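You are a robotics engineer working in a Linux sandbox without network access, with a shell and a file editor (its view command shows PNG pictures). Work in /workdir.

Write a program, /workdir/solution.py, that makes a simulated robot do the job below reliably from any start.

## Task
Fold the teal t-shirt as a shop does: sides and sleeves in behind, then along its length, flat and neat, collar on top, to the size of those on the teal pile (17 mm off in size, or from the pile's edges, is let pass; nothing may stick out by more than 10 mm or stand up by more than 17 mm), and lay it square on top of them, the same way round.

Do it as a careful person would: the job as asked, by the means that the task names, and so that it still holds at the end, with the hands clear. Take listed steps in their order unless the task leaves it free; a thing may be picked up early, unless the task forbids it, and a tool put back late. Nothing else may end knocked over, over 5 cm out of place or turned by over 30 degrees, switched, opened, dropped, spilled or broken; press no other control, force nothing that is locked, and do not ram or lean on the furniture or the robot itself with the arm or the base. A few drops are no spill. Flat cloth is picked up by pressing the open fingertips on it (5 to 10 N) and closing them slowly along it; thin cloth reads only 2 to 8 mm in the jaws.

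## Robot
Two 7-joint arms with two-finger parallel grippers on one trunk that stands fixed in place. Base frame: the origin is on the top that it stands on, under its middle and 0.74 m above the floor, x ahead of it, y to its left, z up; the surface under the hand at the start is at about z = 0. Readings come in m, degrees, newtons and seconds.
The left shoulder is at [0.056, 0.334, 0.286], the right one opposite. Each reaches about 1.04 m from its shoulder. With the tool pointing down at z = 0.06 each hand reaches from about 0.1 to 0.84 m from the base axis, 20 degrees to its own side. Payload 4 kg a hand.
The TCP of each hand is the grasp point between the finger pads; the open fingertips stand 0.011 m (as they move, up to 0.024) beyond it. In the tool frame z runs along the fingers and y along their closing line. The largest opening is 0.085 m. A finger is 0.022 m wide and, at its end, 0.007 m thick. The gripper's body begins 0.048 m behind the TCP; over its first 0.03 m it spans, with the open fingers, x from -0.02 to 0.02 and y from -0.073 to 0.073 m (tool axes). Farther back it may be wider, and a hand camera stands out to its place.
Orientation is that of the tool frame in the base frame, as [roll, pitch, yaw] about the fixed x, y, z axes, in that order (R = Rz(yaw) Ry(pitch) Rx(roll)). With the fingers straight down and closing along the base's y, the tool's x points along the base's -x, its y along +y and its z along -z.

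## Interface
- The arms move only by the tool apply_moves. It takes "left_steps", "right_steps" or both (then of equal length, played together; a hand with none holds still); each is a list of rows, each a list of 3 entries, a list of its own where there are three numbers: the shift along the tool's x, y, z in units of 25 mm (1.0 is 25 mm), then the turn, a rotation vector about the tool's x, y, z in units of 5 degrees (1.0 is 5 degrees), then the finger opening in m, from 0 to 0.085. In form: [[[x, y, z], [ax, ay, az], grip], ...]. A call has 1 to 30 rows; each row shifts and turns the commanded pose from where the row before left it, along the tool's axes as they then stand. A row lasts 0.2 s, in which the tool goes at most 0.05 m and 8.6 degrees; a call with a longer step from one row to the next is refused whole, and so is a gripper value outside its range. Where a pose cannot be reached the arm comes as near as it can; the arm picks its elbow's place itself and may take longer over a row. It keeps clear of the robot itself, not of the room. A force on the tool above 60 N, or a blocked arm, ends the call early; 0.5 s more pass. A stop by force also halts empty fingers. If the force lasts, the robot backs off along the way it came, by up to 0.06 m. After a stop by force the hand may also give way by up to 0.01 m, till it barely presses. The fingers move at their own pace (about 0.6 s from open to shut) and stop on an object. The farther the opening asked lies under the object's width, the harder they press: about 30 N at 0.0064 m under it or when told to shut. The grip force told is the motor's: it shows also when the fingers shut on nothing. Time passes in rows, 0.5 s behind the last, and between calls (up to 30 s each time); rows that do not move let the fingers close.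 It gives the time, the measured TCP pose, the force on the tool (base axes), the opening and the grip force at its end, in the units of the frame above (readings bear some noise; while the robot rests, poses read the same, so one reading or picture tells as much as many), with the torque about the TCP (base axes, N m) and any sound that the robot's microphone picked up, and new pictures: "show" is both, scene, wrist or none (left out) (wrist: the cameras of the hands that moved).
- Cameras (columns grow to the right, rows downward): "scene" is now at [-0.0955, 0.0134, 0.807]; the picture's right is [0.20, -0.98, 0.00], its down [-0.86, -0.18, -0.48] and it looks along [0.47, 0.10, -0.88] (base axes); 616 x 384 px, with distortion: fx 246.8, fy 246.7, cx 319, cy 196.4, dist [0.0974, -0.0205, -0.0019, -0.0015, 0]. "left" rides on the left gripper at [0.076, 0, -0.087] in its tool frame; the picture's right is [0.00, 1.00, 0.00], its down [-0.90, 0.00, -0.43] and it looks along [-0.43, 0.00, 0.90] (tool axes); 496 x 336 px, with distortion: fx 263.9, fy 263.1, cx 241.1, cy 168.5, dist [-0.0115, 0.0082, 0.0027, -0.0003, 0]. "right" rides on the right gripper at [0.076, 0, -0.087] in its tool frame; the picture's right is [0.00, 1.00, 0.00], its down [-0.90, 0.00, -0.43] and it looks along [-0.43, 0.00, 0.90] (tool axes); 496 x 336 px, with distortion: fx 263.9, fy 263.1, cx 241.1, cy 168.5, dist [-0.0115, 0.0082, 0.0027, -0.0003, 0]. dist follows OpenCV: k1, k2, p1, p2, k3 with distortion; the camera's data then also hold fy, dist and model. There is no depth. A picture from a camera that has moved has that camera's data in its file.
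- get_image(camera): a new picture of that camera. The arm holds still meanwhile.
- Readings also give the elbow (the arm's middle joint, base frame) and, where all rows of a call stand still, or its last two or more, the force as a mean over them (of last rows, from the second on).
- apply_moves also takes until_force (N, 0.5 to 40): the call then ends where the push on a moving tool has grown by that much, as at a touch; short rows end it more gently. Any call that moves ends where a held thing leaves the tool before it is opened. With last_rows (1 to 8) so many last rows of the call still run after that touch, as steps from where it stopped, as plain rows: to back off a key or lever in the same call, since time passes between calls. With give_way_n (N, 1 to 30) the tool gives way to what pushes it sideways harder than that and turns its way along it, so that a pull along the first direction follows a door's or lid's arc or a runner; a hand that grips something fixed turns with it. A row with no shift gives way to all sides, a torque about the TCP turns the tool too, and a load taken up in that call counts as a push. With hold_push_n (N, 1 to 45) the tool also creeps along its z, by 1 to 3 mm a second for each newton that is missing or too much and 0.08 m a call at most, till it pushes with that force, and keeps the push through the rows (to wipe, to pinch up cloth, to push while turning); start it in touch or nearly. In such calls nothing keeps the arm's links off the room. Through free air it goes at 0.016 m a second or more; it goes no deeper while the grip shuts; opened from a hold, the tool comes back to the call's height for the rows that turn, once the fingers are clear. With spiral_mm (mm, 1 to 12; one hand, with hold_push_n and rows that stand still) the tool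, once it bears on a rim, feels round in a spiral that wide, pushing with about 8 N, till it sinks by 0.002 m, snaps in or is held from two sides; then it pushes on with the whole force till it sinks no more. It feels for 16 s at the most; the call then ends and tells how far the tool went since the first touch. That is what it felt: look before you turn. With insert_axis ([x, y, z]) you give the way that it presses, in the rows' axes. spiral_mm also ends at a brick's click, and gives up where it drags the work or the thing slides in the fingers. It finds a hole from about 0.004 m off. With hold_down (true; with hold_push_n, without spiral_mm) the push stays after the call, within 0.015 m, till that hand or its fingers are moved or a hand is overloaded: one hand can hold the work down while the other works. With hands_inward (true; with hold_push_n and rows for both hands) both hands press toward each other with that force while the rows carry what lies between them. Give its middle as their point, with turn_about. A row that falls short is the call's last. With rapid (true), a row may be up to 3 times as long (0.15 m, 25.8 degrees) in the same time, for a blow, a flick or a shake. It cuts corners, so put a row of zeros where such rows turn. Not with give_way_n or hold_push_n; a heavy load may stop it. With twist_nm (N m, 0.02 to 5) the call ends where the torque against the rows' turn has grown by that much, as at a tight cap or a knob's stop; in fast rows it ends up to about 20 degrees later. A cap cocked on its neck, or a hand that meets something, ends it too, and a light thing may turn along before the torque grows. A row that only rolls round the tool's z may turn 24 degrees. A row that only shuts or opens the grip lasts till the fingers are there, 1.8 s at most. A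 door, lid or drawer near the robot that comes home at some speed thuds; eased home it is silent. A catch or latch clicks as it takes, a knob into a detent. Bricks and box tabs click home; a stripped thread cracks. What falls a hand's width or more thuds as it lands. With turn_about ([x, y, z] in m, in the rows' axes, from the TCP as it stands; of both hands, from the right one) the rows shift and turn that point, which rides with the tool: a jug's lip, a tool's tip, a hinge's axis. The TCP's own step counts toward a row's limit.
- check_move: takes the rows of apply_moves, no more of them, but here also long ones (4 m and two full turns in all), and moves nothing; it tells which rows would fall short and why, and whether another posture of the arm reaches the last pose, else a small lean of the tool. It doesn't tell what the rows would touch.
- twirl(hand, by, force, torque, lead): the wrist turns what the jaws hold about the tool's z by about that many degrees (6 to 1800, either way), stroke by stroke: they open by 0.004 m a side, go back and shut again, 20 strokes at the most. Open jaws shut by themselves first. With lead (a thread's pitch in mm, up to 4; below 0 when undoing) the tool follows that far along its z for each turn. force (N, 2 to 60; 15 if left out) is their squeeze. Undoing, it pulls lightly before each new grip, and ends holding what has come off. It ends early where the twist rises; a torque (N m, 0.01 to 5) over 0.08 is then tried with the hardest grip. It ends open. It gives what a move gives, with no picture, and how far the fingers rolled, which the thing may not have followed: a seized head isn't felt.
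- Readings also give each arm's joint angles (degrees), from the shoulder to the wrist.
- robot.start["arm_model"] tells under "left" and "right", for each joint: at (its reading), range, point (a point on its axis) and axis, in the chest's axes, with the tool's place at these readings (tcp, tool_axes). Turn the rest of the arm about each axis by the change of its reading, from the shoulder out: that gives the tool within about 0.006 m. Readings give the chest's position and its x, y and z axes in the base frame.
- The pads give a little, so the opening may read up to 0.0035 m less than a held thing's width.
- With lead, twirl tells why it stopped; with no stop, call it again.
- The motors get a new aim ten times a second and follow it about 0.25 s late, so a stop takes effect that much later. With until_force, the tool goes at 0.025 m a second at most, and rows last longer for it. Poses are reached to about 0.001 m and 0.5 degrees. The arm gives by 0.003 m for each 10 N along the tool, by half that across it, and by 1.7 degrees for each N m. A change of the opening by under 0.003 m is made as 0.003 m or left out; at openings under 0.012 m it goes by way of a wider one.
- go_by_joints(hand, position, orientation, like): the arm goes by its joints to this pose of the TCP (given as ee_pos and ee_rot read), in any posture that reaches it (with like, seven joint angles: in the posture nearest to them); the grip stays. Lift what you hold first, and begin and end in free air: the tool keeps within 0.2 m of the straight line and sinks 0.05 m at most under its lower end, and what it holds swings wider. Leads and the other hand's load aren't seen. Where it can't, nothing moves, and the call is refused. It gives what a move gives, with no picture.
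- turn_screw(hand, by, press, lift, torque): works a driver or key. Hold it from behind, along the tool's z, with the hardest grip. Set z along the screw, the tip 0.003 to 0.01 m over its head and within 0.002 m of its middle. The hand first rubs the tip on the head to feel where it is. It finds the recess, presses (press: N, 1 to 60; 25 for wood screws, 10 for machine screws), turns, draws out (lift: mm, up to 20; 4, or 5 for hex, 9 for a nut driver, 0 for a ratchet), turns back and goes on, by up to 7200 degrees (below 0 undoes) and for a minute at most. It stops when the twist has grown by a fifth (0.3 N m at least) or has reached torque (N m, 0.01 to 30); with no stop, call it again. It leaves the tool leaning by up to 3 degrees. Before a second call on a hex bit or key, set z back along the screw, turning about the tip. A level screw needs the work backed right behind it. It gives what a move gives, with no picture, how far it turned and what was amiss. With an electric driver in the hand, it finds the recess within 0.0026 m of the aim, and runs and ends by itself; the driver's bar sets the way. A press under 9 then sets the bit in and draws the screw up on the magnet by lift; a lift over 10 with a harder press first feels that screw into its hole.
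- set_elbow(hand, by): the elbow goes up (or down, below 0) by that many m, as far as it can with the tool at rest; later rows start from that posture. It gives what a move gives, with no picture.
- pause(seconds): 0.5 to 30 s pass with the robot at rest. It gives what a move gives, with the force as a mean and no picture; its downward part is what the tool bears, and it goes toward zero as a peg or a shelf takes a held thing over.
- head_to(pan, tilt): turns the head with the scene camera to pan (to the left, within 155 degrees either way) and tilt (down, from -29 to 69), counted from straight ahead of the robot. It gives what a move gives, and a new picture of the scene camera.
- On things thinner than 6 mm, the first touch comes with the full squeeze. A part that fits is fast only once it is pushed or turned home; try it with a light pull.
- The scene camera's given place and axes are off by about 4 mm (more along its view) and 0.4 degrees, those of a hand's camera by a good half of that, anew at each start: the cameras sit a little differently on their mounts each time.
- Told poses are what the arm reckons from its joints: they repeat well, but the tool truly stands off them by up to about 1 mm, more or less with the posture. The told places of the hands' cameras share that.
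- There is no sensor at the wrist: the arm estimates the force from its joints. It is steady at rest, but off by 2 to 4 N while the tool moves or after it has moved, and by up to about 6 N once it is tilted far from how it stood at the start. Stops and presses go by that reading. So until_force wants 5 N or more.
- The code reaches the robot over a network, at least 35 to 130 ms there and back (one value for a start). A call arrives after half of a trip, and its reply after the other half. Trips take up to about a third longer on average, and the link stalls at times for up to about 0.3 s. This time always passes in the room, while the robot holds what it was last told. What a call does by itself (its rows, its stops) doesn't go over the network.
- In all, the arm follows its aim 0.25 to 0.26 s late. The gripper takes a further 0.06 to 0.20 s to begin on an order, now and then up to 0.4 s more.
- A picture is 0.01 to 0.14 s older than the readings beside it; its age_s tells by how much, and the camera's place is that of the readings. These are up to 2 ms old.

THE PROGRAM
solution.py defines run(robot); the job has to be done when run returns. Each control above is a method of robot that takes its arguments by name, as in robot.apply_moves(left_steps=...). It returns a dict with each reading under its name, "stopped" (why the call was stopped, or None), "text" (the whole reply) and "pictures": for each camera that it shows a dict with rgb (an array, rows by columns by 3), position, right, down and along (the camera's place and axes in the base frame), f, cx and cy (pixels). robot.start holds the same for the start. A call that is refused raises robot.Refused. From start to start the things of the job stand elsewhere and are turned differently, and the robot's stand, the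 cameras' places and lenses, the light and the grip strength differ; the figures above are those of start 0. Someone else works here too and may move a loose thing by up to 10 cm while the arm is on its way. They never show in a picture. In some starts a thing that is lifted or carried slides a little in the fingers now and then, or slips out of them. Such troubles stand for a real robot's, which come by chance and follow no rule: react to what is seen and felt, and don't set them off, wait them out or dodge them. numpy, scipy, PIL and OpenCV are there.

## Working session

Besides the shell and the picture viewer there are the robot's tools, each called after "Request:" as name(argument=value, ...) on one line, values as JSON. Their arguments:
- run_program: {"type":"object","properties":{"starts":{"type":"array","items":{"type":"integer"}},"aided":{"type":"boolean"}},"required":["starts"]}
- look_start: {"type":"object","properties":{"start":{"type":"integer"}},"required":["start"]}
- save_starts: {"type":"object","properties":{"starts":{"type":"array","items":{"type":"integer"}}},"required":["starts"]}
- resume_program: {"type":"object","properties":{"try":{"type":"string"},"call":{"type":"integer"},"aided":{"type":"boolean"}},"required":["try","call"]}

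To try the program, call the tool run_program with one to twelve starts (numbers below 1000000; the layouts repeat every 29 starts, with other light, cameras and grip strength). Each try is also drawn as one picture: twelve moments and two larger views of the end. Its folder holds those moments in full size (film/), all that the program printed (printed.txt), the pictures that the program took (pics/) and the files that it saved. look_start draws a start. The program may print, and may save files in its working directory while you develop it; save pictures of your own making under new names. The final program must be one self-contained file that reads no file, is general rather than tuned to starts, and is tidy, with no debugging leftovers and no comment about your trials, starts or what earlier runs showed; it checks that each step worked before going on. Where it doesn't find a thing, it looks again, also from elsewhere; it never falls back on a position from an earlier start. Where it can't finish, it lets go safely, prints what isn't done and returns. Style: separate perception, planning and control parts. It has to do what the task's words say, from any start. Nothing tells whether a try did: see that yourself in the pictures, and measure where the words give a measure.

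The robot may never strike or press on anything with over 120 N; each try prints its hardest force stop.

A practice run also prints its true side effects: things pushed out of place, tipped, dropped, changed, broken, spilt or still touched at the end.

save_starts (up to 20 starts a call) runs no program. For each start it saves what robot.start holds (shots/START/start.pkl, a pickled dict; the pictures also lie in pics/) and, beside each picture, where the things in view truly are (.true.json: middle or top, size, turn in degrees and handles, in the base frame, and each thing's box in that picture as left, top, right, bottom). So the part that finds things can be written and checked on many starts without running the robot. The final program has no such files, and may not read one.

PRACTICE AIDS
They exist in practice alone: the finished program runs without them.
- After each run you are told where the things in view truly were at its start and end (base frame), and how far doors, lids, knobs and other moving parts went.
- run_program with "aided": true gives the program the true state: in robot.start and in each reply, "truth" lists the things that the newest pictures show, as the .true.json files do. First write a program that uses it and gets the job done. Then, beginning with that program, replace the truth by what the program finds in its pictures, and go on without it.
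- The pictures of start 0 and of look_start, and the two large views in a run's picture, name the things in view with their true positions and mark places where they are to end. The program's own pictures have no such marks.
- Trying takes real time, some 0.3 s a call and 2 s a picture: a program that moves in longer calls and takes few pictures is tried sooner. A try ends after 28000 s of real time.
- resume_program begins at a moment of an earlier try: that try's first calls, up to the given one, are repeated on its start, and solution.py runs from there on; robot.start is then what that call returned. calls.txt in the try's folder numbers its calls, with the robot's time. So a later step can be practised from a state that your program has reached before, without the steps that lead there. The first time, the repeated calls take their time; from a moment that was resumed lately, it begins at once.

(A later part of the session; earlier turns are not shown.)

View /workdir/viz/a.png

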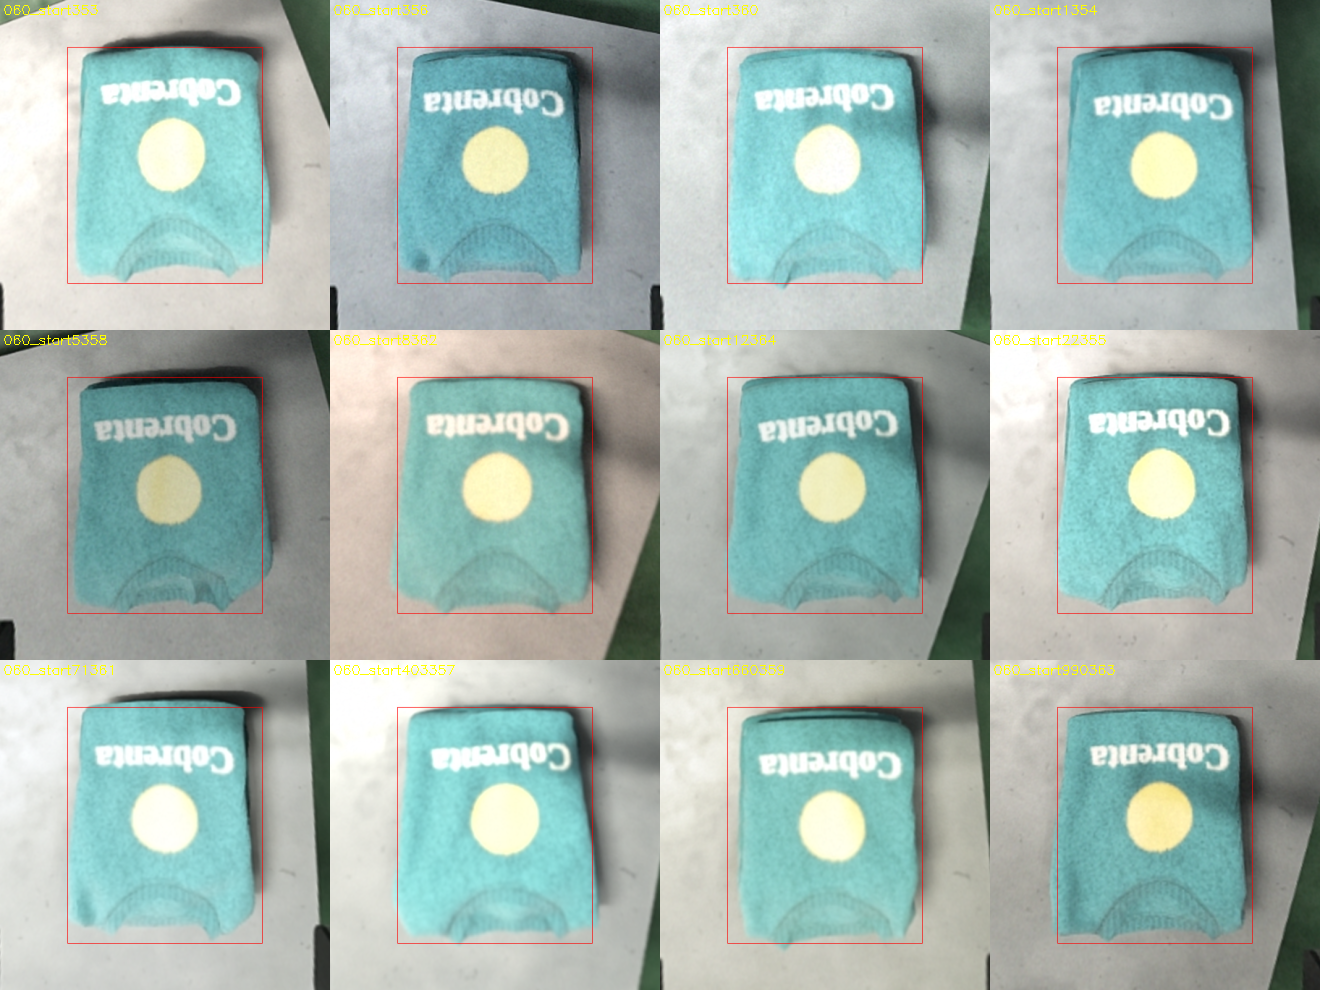

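```bash
cd /workdir && cat solution.py
```

```text
"""Fold the teal t-shirt as a shop does and lay it on the teal pile.

The shirt stays face up throughout. Each fold is draped: both hands pinch the
fold line, lift it till the part beyond hangs free, and lay it back so that
this part ends up underneath. The lengthwise fold is draped straight onto the
pile.
"""
from collections import namedtuple
from contextlib import suppress

import cv2
import numpy as np
from scipy import ndimage
from scipy.spatial.transform import Rotation

HANDS = ("left", "right")
SIDE_OF = {"left": 1, "right": -1}
HAND_ON = {1: "left", -1: "right"}
TOLERANCE = 0.017                         # m that the size or an edge may be off
UP = np.array([0.0, 0.0, 1.0])


class Failure(Exception):
    """A step did not work; the text says what is wrong."""


class Setback(Failure):
    """A step did not work, but can be tried again."""


def unit(vector):
    return vector / np.linalg.norm(vector)


def turn(axis, degrees):
    return Rotation.from_rotvec(np.radians(degrees) * unit(axis)).as_matrix()


class Frame:
    """Level axes on a shirt: s runs from the collar to the hem, t to the left."""

    def __init__(self, origin, heading):
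        self.origin = np.array([origin[0], origin[1], 0.0])
        self.heading = heading
        self.along, self.across = turn(UP, heading).T[:2]

    def point(self, s, t, z=0.0):
        return self.origin + s * self.along + t * self.across + z * UP

    def coordinates(self, points):
        offset = np.asarray(points)[..., :2] - self.origin[:2]
        return offset @ self.along[:2], offset @ self.across[:2]


# --------------------------------------------------------------------------
# Perception
# --------------------------------------------------------------------------

CELL = 0.001                              # m per cell of a top view
VIEW_X, VIEW_Y = (-0.05, 0.95), (-0.75, 0.75)
TEAL_RATIO = 0.47                         # log of teal's green or blue over its red
TEAL_LEVEL = 0.16
FOLDED_AREA = (0.012, 0.062)              # m^2 that a folded shirt covers
SEARCH = 0.12                             # m around its old place that a thing is sought

Patch = namedtuple("Patch", "outline hidden area centre disc lettering")


def project(picture, points):
    """Pixel columns and rows of base-frame points; far outside where unseen."""
    offset = points - np.asarray(picture["position"], np.float32)
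    depth = offset @ np.asarray(picture["along"], np.float32)
    safe = np.maximum(depth, 0.01)
    x = offset @ np.asarray(picture["right"], np.float32) / safe
    y = offset @ np.asarray(picture["down"], np.float32) / safe
    k1, k2, p1, p2, k3 = (float(k) for k in picture.get("dist", [0] * 5))
    r2 = np.minimum(x * x + y * y, 4.0)
    gain = 1 + r2 * (k1 + r2 * (k2 + r2 * k3))
    column = picture["f"] * (x * gain + 2 * p1 * x * y + p2 * (r2 + 2 * x * x))
    row = picture.get("fy", picture["f"]) * (
        y * gain + p1 * (r2 + 2 * y * y) + 2 * p2 * x * y)
    unseen = (depth <= 0.01) | (r2 > 3.2)
    return (np.where(unseen, -1e4, column + picture["cx"]).astype(np.float32),
            np.where(unseen, -1e4, row + picture["cy"]).astype(np.float32))


def cells_to_base(cells):
    return np.asarray(cells, float) * CELL + (VIEW_X[0], VIEW_Y[0])


def base_to_cells(points):
    return (points[..., :2] - (VIEW_X[0], VIEW_Y[0])) / CELL


def round_kernel(diameter):
    size = int(diameter / CELL) | 1
    return cv2.getStructuringElement(cv2.MORPH_ELLIPSE, (size, size))


def distance_from(mask):
    return cv2.distanceTransform((~mask).astype(np.uint8), cv2.DIST_L2, 3) * CELL


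def finger_mask(picture):
    """Pixels of a hand camera that its own open fingers may cover."""
    rows, columns = np.indices(picture["rgb"].shape[:2])
    x = (columns - picture["cx"]) / picture["f"]
    y = (rows - picture["cy"]) / picture["f"]
    return (np.abs(x) > 0.30) & (y > 0.10)


def teal_tint(rgb):
    red, green, blue = np.moveaxis(rgb, 2, 0)
    return (np.minimum(green, blue) - red) / (np.maximum(green, blue) + 10)


def colour_gains(rgb):
    """Gains that make the table grey: it is the common bright colour with teal beside it."""
    pixels = cv2.blur(np.asarray(rgb, np.float32), (3, 3)).reshape(-1, 3) + 1
    brightness = pixels.mean(axis=1)
    pixels = pixels[brightness > 0.5 * np.percentile(brightness, 90)]
    step = 0.02
    bins = np.arange(-0.61, 1.0, step)
    counts = np.histogram2d(*np.log(pixels[:, 1:] / pixels[:, :1]).T, bins=(bins, bins))[0]
    counts = ndimage.gaussian_filter(counts, 1.5)
    teal_beside = ndimage.shift(ndimage.maximum_filter(counts, 5), -TEAL_RATIO / step, order=1)
    score = counts * (teal_beside + 0.02 * counts.max())
    green, blue = bins[list(np.unravel_index(score.argmax(), score.shape))] + step / 2
    gains = np.exp([0.0, -green, -blue])
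    return (gains / gains.mean()).astype(np.float32)


class Cameras:
    """Takes pictures, freed of the colour cast that each camera's first picture shows."""

    def __init__(self, robot):
        self.robot = robot
        self.gains = {name: colour_gains(picture["rgb"])
                      for name, picture in robot.start["pictures"].items()}

    def _picture(self, reply, name):
        picture = reply["pictures"][name]
        return {**picture, "rgb": picture["rgb"] * self.gains[name]}

    def from_hand(self, hand, level):
        return TopView(self._picture(self.robot.get_image(camera=hand), hand), level)

    def from_head(self, pan_tilt=None):
        """The view of the scene camera with the head turned so, or as it was at first."""
        reply = self.robot.start
        if pan_tilt is not None:
            reply = self.robot.head_to(pan=pan_tilt[0], tilt=pan_tilt[1])
        return TopView(self._picture(reply, "scene"), 0.01, on_hand=False)


def print_area(layer, frame, margin):
    """The part of a top view's layer that holds a folded shirt's print, in the shirt's axes."""
    s, t = np.meshgrid(np.arange(-0.03 - margin, 0.13 + margin, 2 * CELL),
                       np.arange(-0.11 - margin, 0.11 + margin, 2 * CELL), indexing="ij")
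    cells = base_to_cells(frame.point(s[..., None], t[..., None])).astype(np.float32)
    return cv2.remap(layer, cells[..., 1], cells[..., 0], cv2.INTER_LINEAR)


class TopView:
    """A picture redrawn on the level plane at a given height, sorted by colour."""

    def __init__(self, picture, height, on_hand=True):
        x, y = np.meshgrid(np.arange(*VIEW_X, CELL, dtype=np.float32),
                           np.arange(*VIEW_Y, CELL, dtype=np.float32), indexing="ij")
        columns, rows = project(picture, np.dstack([x, y, np.full_like(x, height)]))
        rgb = cv2.GaussianBlur(np.asarray(picture["rgb"], np.float32), (0, 0), 0.6)
        clear = np.ones(rgb.shape[:2], np.uint8)
        if on_hand:
            clear[finger_mask(picture)] = 0
        self.seen = cv2.remap(clear, columns, rows, cv2.INTER_NEAREST) > 0
        self.rgb = cv2.remap(rgb, columns, rows, cv2.INTER_LINEAR)
        self.tint = teal_tint(self.rgb)
        self.teal = self.tint > TEAL_LEVEL

    def patches(self):
        """Teal things, largest first. Things that merely touch are kept apart, but a shirt
        is not parted by lettering that runs over its edge."""
        printed = ndimage.binary_fill_holes(self.teal)
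        cloth = cv2.morphologyEx(printed.astype(np.uint8), cv2.MORPH_OPEN, round_kernel(0.005))
        mended = (cv2.morphologyEx(cloth, cv2.MORPH_CLOSE, round_kernel(0.04))
                  & (distance_from(self._islands(printed)) < 0.06))
        cores, count = ndimage.label(cv2.erode(cloth | mended, round_kernel(0.06)))
        if count == 0:
            return []
        distance, nearest = ndimage.distance_transform_edt(cores == 0, return_indices=True)
        owner = cores[tuple(nearest)] * (cloth > 0) * (distance < 0.08 / CELL)
        found = [self._describe(owner == label) for label in np.unique(owner[owner > 0])]
        return sorted(found, key=lambda patch: -patch.area)

    def contradiction(self, earlier, about):
        """Area near a point that shows cloth where there was none, or none where it was."""
        band = round_kernel(0.028)
        cloth_allowed = cv2.dilate((earlier.teal | ~earlier.seen).astype(np.uint8), band) > 0
        cloth_due = cv2.erode(earlier.teal.astype(np.uint8), band) > 0
        green = self.rgb[..., 1]
        bare = ~self.teal & (green > 0.5 * np.median(green[self.seen]))
        wrong = self.seen & ((self.teal & ~cloth_allowed) | (bare & cloth_due))
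        wrong = cv2.morphologyEx(wrong.astype(np.uint8), cv2.MORPH_OPEN, round_kernel(0.005))
        distances = np.linalg.norm(cells_to_base(np.argwhere(wrong)) - about[:2], axis=1)
        return (distances < 0.16).sum() * CELL ** 2

    def locate(self, earlier, frame):
        """Find again the print of a folded shirt that lay about a frame: (likeness, frame)."""
        pattern = print_area(earlier.tint, frame, 0.0)
        evenly = np.full_like(pattern, 1 / pattern.size)
        teal = self.teal.astype(np.float32)
        matches = []
        for degrees in range(-30, 31, 2):
            turned = Frame(frame.origin, frame.heading + degrees)
            likeness = cv2.matchTemplate(print_area(self.tint, turned, SEARCH), pattern,
                                         cv2.TM_CCOEFF_NORMED)
            cloth_share = cv2.matchTemplate(print_area(teal, turned, SEARCH), evenly,
                                            cv2.TM_CCORR)
            likeness[cloth_share < 0.15] = 0
            s, t = np.multiply(np.unravel_index(likeness.argmax(), likeness.shape),
                               2 * CELL) - SEARCH
            matches.append((likeness.max(), Frame(turned.point(s, t), turned.heading)))
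        return max(matches, key=lambda match: match[0])

    def _describe(self, mask):
        mask = ndimage.binary_fill_holes(
            cv2.morphologyEx(mask.astype(np.uint8), cv2.MORPH_CLOSE, round_kernel(0.03)))
        contours, _ = cv2.findContours(mask.astype(np.uint8), cv2.RETR_EXTERNAL,
                                       cv2.CHAIN_APPROX_NONE)
        rim = max(contours, key=len)[:, 0, ::-1]
        well_seen = cv2.erode(self.seen.astype(np.uint8), round_kernel(0.007)) > 0
        in_sight = well_seen[tuple(rim.T)]
        disc = self._disc(mask)
        return Patch(outline=cells_to_base(rim[in_sight]),
                     hidden=cells_to_base(rim[~in_sight]),
                     area=mask.sum() * CELL ** 2,
                     centre=self._middle(mask),
                     disc=self._middle(disc),
                     lettering=self._middle(self._lettering(mask, disc)))

    def _islands(self, mask):
        """The wide parts of a mask that are of another colour."""
        return cv2.morphologyEx((mask & ~self.teal).astype(np.uint8), cv2.MORPH_OPEN,
                                round_kernel(0.04)) > 0

    def _disc(self, mask):
        """The disc printed on the chest: the largest island."""
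        labels, count = ndimage.label(self._islands(mask))
        if count == 0:
            return None
        return labels == 1 + np.argmax(np.bincount(labels.ravel())[1:])

    def _lettering(self, mask, disc):
        """The white word that is printed next to the disc, on its hem side."""
        if disc is None:
            return None
        from_disc = distance_from(disc)
        inner = cv2.erode(mask.astype(np.uint8), round_kernel(0.012)) > 0
        white = (inner & (from_disc > 0.009) & (from_disc < 0.075)
                 & (self.tint < 0.55 * np.median(self.tint[mask & self.teal])))
        return white if white.sum() * CELL ** 2 > 0.0002 else None

    @staticmethod
    def _middle(mask):
        return None if mask is None else cells_to_base(np.argwhere(mask).mean(axis=0))


def find_print(views, earlier, frame):
    """Where the best of several views shows a print that lay about a frame; or None."""
    likeness, found = max((view.locate(earlier, frame) for view in views),
                          key=lambda match: match[0])
    return found if likeness > 0.5 else None


def pick_patch(patches, folded, near=None):
    """The folded or the spread shirt among the patches, nearest to a place; or None."""
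    low, high = FOLDED_AREA if folded else (FOLDED_AREA[1] * 0.9, np.inf)
    fitting = [patch for patch in patches if low < patch.area < high]
    if near is not None:
        fitting.sort(key=lambda patch: np.linalg.norm(patch.centre - near[:2]))
    return fitting[0] if fitting else None


def fit_line(x, y, tolerance=0.003):
    """Slope and offset of the straight line that most of the points follow."""
    if len(x) < 20 or np.ptp(x) < 0.03:
        raise Failure("an edge of the shirt is out of sight")
    best = None
    for slope in np.arange(-0.3, 0.3, 0.01):
        offsets = np.sort(y - slope * x)
        support = np.searchsorted(offsets, offsets + 2 * tolerance) - np.arange(len(x))
        if best is None or support.max() > best[0]:
            best = support.max(), slope, offsets[support.argmax()] + tolerance
    near = np.abs(y - best[1] * x - best[2]) <= tolerance * 1.5
    return np.polyfit(x[near], y[near], 1)


class Shape:
    """Outline of a shirt, flat or folded, in axes through its printed disc."""

    def __init__(self, patch):
        if patch.disc is None or patch.lettering is None:
            raise Failure("the print on the shirt's front is not in sight")
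        self.patch = patch
        way = patch.lettering - patch.disc
        self._set_frame(np.degrees(np.arctan2(way[1], way[0])))
        for _ in range(2):
            self._set_frame(self.frame.heading + self._heading_error())
        if (np.abs(self.frame.coordinates(patch.hidden)[1]) < 0.085).any():
            raise Failure("an end of the shirt is out of sight")

    def _set_frame(self, heading):
        self.frame = Frame(self.patch.disc, heading)
        self.s, self.t = self.frame.coordinates(self.patch.outline)
        middle = np.abs(self.t) < 0.07
        if not (middle & (self.s < 0)).any() or not (middle & (self.s > 0)).any():
            raise Failure("an end of the shirt is out of sight")
        self.collar = np.percentile(self.s[middle & (self.s < 0)], 2)
        self.end = np.median(self.s[(np.abs(self.t) < 0.06) & (self.s > 0)])
        self.length = self.end - self.collar

    def _heading_error(self):
        full_length = self.length > 0.35
        start = self.collar + (0.22 if full_length else 0.04)
        slopes = [self.side_line(side, start, self.end - 0.025)[0] for side in (1, -1)]
        one_is_askew = full_length and np.ptp(slopes) > 0.12
        return np.degrees(np.arctan(min(slopes, key=abs) if one_is_askew else np.mean(slopes)))

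    def side_line(self, side, start, stop):
        """The left (+1) or right (-1) edge between two values of s, as t(s)."""
        chosen = (side * self.t > 0.03) & (self.s > start) & (self.s < stop)
        return fit_line(self.s[chosen], self.t[chosen])

    def half_width(self, side, s, span=0.02):
< truncated lines 335-672 >
...d: rows_between(starts[hand], path) for hand, path in paths.items()}
        total = len(next(iter(rows.values())))
        for first in range(0, total, ROWS_PER_CALL):
            last = min(first + ROWS_PER_CALL, total)
            self.reading = self.robot.apply_moves(
                **{hand + "_steps": rows[hand][first:last] for hand in rows})
            for hand, path in paths.items():
                self.opening[hand] = path[last - 1].opening
            if carrying and not all(self.holds(hand) for hand in ways):
                raise Setback("the cloth slipped out of the fingers")
            if self.reading["stopped"]:
                raise Failure(f"a move was stopped: {self.reading['stopped']}")
            for hand, path in paths.items():
                if np.linalg.norm(self.pose(hand).position - path[last - 1].position) > 0.02:
                    raise Failure(f"the {hand} hand could not reach its place")

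    def pinch(self, drifts, push):
        """Press the open fingertips on the cloth and close them slowly along it.

        The robot stops when the cloth loses touch with the pads; the closing then goes on.
        """
        gap = PINCH_OPENING
        for _ in range(PINCH_CALLS):
            steps = {hand + "_steps": closing_rows(gap, self.pose(hand).rotation.T @ drift)
                     for hand, drift in drifts.items()}
            self.reading = self.robot.apply_moves(hold_push_n=push, **steps)
            if not self.reading["stopped"]:
                self.opening.update(dict.fromkeys(drifts, SHUT))
                return all(self.holds(hand) for hand in drifts)
            gap = max(SHUT, min(self.reading[hand + "_finger_gap"] for hand in drifts))
        return False

    def press(self, hand, depth, force):
        """Lower a hand slowly, by depth at the most; tells whether it met that force."""
        pose = self.pose(hand)
        count = int(np.ceil(depth / 0.005))
        way = [raised(pose, -depth * (k + 1) / count) for k in range(count)]
        self.reading = self.robot.apply_moves(until_force=force,
                                              **{hand + "_steps": rows_between(pose, way)})
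        return bool(self.reading["stopped"])

    def open(self, openings):
        """Open the fingers with the hands at rest, so that no cloth is dragged along."""
        self.opening.update(openings)
        for _ in range(3):
            self.reading = self.robot.apply_moves(
                **{hand + "_steps": [[[0.0] * 3, [0.0] * 3, gap]]
                   for hand, gap in openings.items()})
            if all(self.reading[hand + "_finger_gap"] > gap - 0.006
                   for hand, gap in openings.items()):
                return
        raise Failure("the fingers did not open")

    def open_and_raise(self, hands):
        """Let go where the hands are and take them straight up, clear of the cloth."""
        self.open({hand: max(self.opening[hand], 0.03) for hand in hands})
        poses = {hand: self.pose(hand) for hand in hands}
        self.follow({hand: [raised(pose, max(0.0, 0.2 - pose.position[2]))]
                     for hand, pose in poses.items()})

    def swing_to(self, hand, pose, like=ELBOW_OUT):
        """Go to a pose in free air by the joints, with the elbow out to the side."""
        angles = Rotation.from_matrix(pose.rotation).as_euler("xyz", degrees=True)
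        self.reading = self.robot.go_by_joints(
            hand=hand, position=pose.position.tolist(), orientation=angles.tolist(), like=like)


# --------------------------------------------------------------------------
# The job
# --------------------------------------------------------------------------

ATTEMPTS, TUCK_ROUNDS = 4, 2
HEAD_TURNS = [(0, 60), (-35, 55), (35, 55), (0, 40)]      # pan, tilt
CLOTH_HEIGHT = 0.004
PILE_HEIGHT_GUESS = 0.035
EDGE_BELOW_TOP = 0.011                    # m from a folded shirt's top to its outline
ROUNDED_EDGES = 0.008                     # m of a folded shirt's size that the outline misses
PINCH_PUSH, PAT_PUSH, TOUCH_PUSH = 8.0, 10.0, 6.0
MOVED_AREA = 0.0016                       # m^2 of changed picture that mean a move
MOVED_DISTANCE, MOVED_ANGLE = 0.014, 5.0
SLID_DISTANCE = 0.02                      # m that the print of the folded strip may seem off
OVERHANG_LIMIT = 0.018
LOOSE_SLACK, FINAL_SLACK = 0.011, 0.007   # m beyond the pile, before and after flattening


class Job:
    """The steps of the job. The right hand's camera measures both the shirt and the
    pile, so that its own error drops out when the one is laid on the other."""

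    def __init__(self, robot):
        self.robot = robot
        self.arms = Arms(robot)
        self.cameras = Cameras(robot)
        self.shirt = self.shirt_view = None
        self.pile = self.pile_view = None
        self.plans = {}
        self.strip_length = 0.0
        self.seen_unmoved = False

    # Looking

    def survey(self, folded, first_look=False):
        """Rough place of the pile or the shirt; the head turns till it sees it."""
        for pan_tilt in [None] * first_look + HEAD_TURNS:
            patch = pick_patch(self.cameras.from_head(pan_tilt).patches(), folded)
            if patch is not None:
                return Frame(patch.centre, 0.0)
        raise Failure(f"the teal {'pile' if folded else 'shirt'} is nowhere in sight")

    def observe(self, frame, folded, level):
        """The view and the shape of the pile or the shirt, expected about a frame's origin."""
        far_edge = 0.13 if folded else 0.235
        for attempt in range(ATTEMPTS):
            pose = look_pose(self.arms.reach["right"], frame, far_edge, 0.42 + 0.03 * attempt)
            self.arms.follow({"right": [pose]})
            view = self.cameras.from_hand("right", level)
            patch = pick_patch(view.patches(), folded, near=frame.origin)
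            try:
                if patch is None:
                    raise Failure("the cloth is not where it was")
                if folded and len(patch.hidden):
                    raise Failure("a part of the pile is out of sight")
                return view, Shape(patch)
            except Failure as failure:
                reason = failure
            if patch is None or attempt == 1:
                self.rest("right")
                frame = self.survey(folded)
            else:
                frame = Frame(patch.centre, frame.heading)
        raise reason

    def look_at_shirt(self, frame=None):
        self.shirt_view, self.shirt = self.observe(frame or self.shirt.middle(), False,
                                                   CLOTH_HEIGHT)

    def look_at_pile(self, frame, top):
        self.pile_view, shape = self.observe(frame, True, top - EDGE_BELOW_TOP)
        width = shape.width((shape.collar + shape.end) / 2, shape.length / 3)
        self.pile = Pile(shape.middle(), shape.length + ROUNDED_EDGES, width + ROUNDED_EDGES, top)

    def look_at_stack(self):
        return self.observe(self.pile.frame, True, self.pile.top + 0.012)[1]

    def measure_pile(self, frame):
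        """The pile's height by touch, and its place and size by sight."""
        self.look_at_pile(frame, PILE_HEIGHT_GUESS)
        for _ in range(ATTEMPTS):
            frame = self.pile.frame
            above = self.arms.reach["right"].leaned(frame.point(0, 0, 0.14),
                                                    pointing_down(frame.heading + 180), SHUT)
            self.arms.follow({"right": [above]})
            touched = self.arms.press("right", 0.13, TOUCH_PUSH)
            top = self.arms.touched_height("right")
            self.arms.follow({"right": [above]})
            self.look_at_pile(frame, top if touched else PILE_HEIGHT_GUESS)
            if touched and np.linalg.norm(self.pile.frame.origin - frame.origin) < 0.03:
                return
        raise Failure("the pile's top could not be felt")

    def hand_views(self, level):
        return [self.cameras.from_hand(hand, level) for hand in HANDS]

    def check_shirt_unmoved(self, by_print):
        """From just above the cloth: does it still lie as it was seen?

        A strip that slid along its length shows the same edges; only its print tells.
        """
        views = self.hand_views(CLOTH_HEIGHT)
        for hand, view in zip(HANDS, views):
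            if view.contradiction(self.shirt_view, self.arms.pose(hand).position) > MOVED_AREA:
                raise Setback("the shirt has been moved")
        if by_print:
            old = self.shirt.frame
            new = find_print(views, self.shirt_view, old)
            if new is None or np.linalg.norm(new.origin - old.origin) > SLID_DISTANCE:
                raise Setback("the shirt has been moved")

    def follow_pile(self):
        """With the shirt in the hands: find the pile again, in case it has been moved."""
        old = self.pile.frame
        new = find_print(self.hand_views(self.pile.top - EDGE_BELOW_TOP), self.pile_view, old)
        if new is None:
            raise Failure("the pile is no longer in sight")
        if (np.linalg.norm(new.origin - old.origin) > MOVED_DISTANCE
                or abs(new.heading - old.heading) > MOVED_ANGLE):
            self.pile = self.pile._replace(frame=new)

    # Handling

    def stage(self, name):
        return {hand: getattr(plan, name) for hand, plan in self.plans.items()}

    def rest(self, *hands):
        for hand in hands:
            self.arms.follow({hand: [rest_pose(hand)]})

    def lift(self, print_in_sight=False):
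        self.arms.follow(self.stage("hover"))
        if not self.seen_unmoved:
            self.check_shirt_unmoved(print_in_sight)
        self.arms.follow(self.stage("touch"))
        if not self.arms.pinch(self.stage("drift"), PINCH_PUSH):
            raise Setback("the fingers did not catch the cloth")
        self.arms.follow(self.stage("carry"), step=0.03, carrying=True)

    def lay(self):
        self.arms.follow(self.stage("lay"), step=0.022, carrying=True)
        ways = self.stage("withdraw")
        self.arms.open({hand: way[0].opening for hand, way in ways.items()})
        self.arms.follow(ways, step=0.022)

    def tuck_in(self, slack):
        """Push in what reaches beyond the pile's sides; gives the shape that results."""
        stack = self.look_at_stack()
        for _ in range(TUCK_ROUNDS):
            ways = plan_tucks(self.arms.reach["right"], stack, self.pile, slack)
            if not ways:
                break
            for way in ways:
                self.arms.follow({"right": way[:1]})
                self.arms.follow({"right": way[1:]}, step=0.015)
            stack = self.look_at_stack()
        return stack

    def let_go(self):
        """Put held cloth back on the table, open the hands and take them away."""
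        if any(self.arms.holds(hand) for hand in self.plans):
            with suppress(Failure, self.robot.Refused):
                self.arms.follow(self.stage("put_back"), step=0.022)
        hands = list(self.plans or HANDS)
        self.plans = {}
        with suppress(Failure, self.robot.Refused):
            self.arms.open_and_raise(hands)
            self.rest(*hands)

    # Steps

    def get_ready(self):
        for hand in HANDS:
            try:
                self.arms.swing_to(hand, rest_pose(hand))
            except self.robot.Refused:
                self.rest(hand)
        self.measure_pile(self.survey(folded=True, first_look=True))
        self.look_at_shirt(self.survey(folded=False, first_look=True))

    def fold_side(self, side, second):
        at_shoulder, at_hem = HAND_ON[-side], HAND_ON[side]
        frame = self.shirt.frame
        line = side_fold_line(self.shirt, side, self.pile.width, second)
        self.plans = {hand: plan_side_fold(self.arms.reach[hand], frame.point(s, side * half),
                                           frame, side, second, lag)
                      for hand, (s, half), lag in zip((at_shoulder, at_hem), line, (0, HEM_LAG))}
        self.rest("right")
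        self.arms.follow({at_hem: self.plans[at_hem].hover})
        self.lift()
        self.lay()
        self.rest(at_shoulder, at_hem)
        self.look_at_shirt()
        if overhang(self.shirt, side, line) > OVERHANG_LIMIT:
            raise Setback("cloth still reaches beyond the fold")

    def fold_onto_pile(self):
        self.look_at_pile(self.pile.frame, self.pile.top)
        self.rest("right")
        leans = share_leans(self.arms.reach, self.shirt, self.pile)
        self.strip_length = max(self.strip_length, self.shirt.length)
        ridge = self.strip_length - self.shirt.length

        def plan():
            return {hand: plan_length_fold(self.arms.reach[hand], self.shirt, self.pile,
                                           SIDE_OF[hand], leans[hand], ridge) for hand in HANDS}

        self.plans = plan()
        self.lift(print_in_sight=True)
        self.follow_pile()
        self.plans = plan()
        self.lay()
        self.plans = {}
        self.arms.follow({"left": [rest_pose("left", 90)]})

    def pat_down(self):
        """Flatten the folds with light presses; a stray corner would droop, so it goes in first."""
        stack = self.tuck_in(LOOSE_SLACK)
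        back_up = []
        for pose in plan_patting(self.arms.reach["right"], stack, self.pile):
            self.arms.follow({"right": back_up + [raised(pose, 0.055), raised(pose, 0.024)]})
            self.arms.press("right", 0.025, PAT_PUSH)
            back_up = [raised(pose, 0.055)]
        self.arms.follow({"right": [raised(back_up[0], HOVER)]})

    def square_up(self):
        faults = stack_faults(self.tuck_in(FINAL_SLACK), self.shirt, self.pile)
        if faults:
            raise Failure("; ".join(faults))

    def persist(self, step):
        """Do a step; after a setback let go, look at the shirt and do it again."""
        self.seen_unmoved = False
        for _ in range(ATTEMPTS - 1):
            try:
                return step()
            except Setback:
                self.let_go()
                before = self.shirt.frame.origin
                self.look_at_shirt()
                self.seen_unmoved = np.linalg.norm(self.shirt.frame.origin - before) < 0.005
        return step()


def run(robot):
    job = Job(robot)
    steps = [("find the pile and the shirt", job.get_ready),
             ("fold the left side in", lambda: job.fold_side(1, second=False)),
             ("fold the right side in", lambda: job.fold_side(-1, second=True)),
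             ("fold the shirt onto the pile", job.fold_onto_pile),
             ("flatten it", job.pat_down),
             ("square it with the pile", job.square_up)]
    for index, (_, step) in enumerate(steps):
        try:
            job.persist(step)
        except (Failure, robot.Refused) as failure:
            job.let_go()
            print(f"Not done ({failure}):", ", ".join(name for name, _ in steps[index:]))
            return
    print("The shirt lies folded on the pile.")
```

```bash
cd /workdir && cat dev/score.py; cat dev/zoom.py; ls -d */ ; ls -d runs/060* 2>/dev/null || find . -maxdepth 2 -name '060*'
```

```text
import sys; sys.path.insert(0,'/workdir/dev')
from stages import truth_pile, loadpic
import glob,re,os
exec(''.join(open('/workdir/src/'+f).read() for f in('a_head.py','b_perception.py')))
for rn in sys.argv[1:]:
  for run in sorted(glob.glob(f'/workdir/runs/{rn}_*'),key=lambda r:int(r.split('start')[-1])):
    pl,sh=truth_pile(run); F=Frame(pl['centre'],pl['yaw']-90); W,Ln=pl['size'][:2]
    f=sorted(glob.glob(run+'/pics/*_right.png'))[-1]
    p=loadpic(f); p['rgb']=p['rgb']*colour_gains(loadpic(run+'/pics/000_right.png')['rgb'])
    pa=pick_patch(TopView(p,0.056).patches(),True,near=F.origin)
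    if pa is None or len(pa.hidden): print(os.path.basename(run),'none'); continue
    s,t=F.coordinates(pa.outline)
    e=np.array([t.max()-W/2,-t.min()-W/2,s.max()-Ln/2,-s.min()-Ln/2])*1e3
    print('%-14s'%os.path.basename(run),'pile %.0fx%.0f'%(W*1e3,Ln*1e3),'size err %3.0f %3.0f'%(e[0]+e[1],e[2]+e[3]),'edges L R far near',e.round().astype(int).tolist(),open(run+'/printed.txt').read().strip()[-40:])
import sys; sys.path.insert(0,'/workdir/dev')
from stages import *
ims=[]
for r in sys.argv[1:]:
    run='/workdir/runs/'+r
    pl,sh=truth_pile(run)
    f=sorted(glob.glob(run+'/pics/*_right.png'))[-1]
    im=cv2.resize(pileview(loadpic(f),pl['centre'],pl['yaw'],0.058),(500,500),interpolation=cv2.INTER_CUBIC).astype(np.float32)
    g=im[...,1]; m=np.median(g[180:320,130:370]); hp=g-cv2.GaussianBlur(g,(0,0),8)
    im=np.clip(im*150/m+hp[...,None]*1.5,0,255).astype(np.uint8)
    cv2.putText(im,r,(3,14),0,0.5,(255,255,0),1); ims.append(im)
while len(ims)%3: ims.append(ims[0]*0)
save('/workdir/viz/a.png',np.vstack([np.hstack(ims[i:i+3]) for i in range(0,len(ims),3)]))
dev/
pics/
runs/
shots/
src/
src_v1/
src_v2/
src_v3/
src_v4/
src_v5/
src_v6/
src_v7/
src_v8/
start0/
viz/
runs/060_start12364
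runs/060_start1354
runs/060_start22355
runs/060_start353
runs/060_start356
runs/060_start360
runs/060_start403357
runs/060_start5358
runs/060_start660359
runs/060_start71361
runs/060_start8362
runs/060_start990363
```

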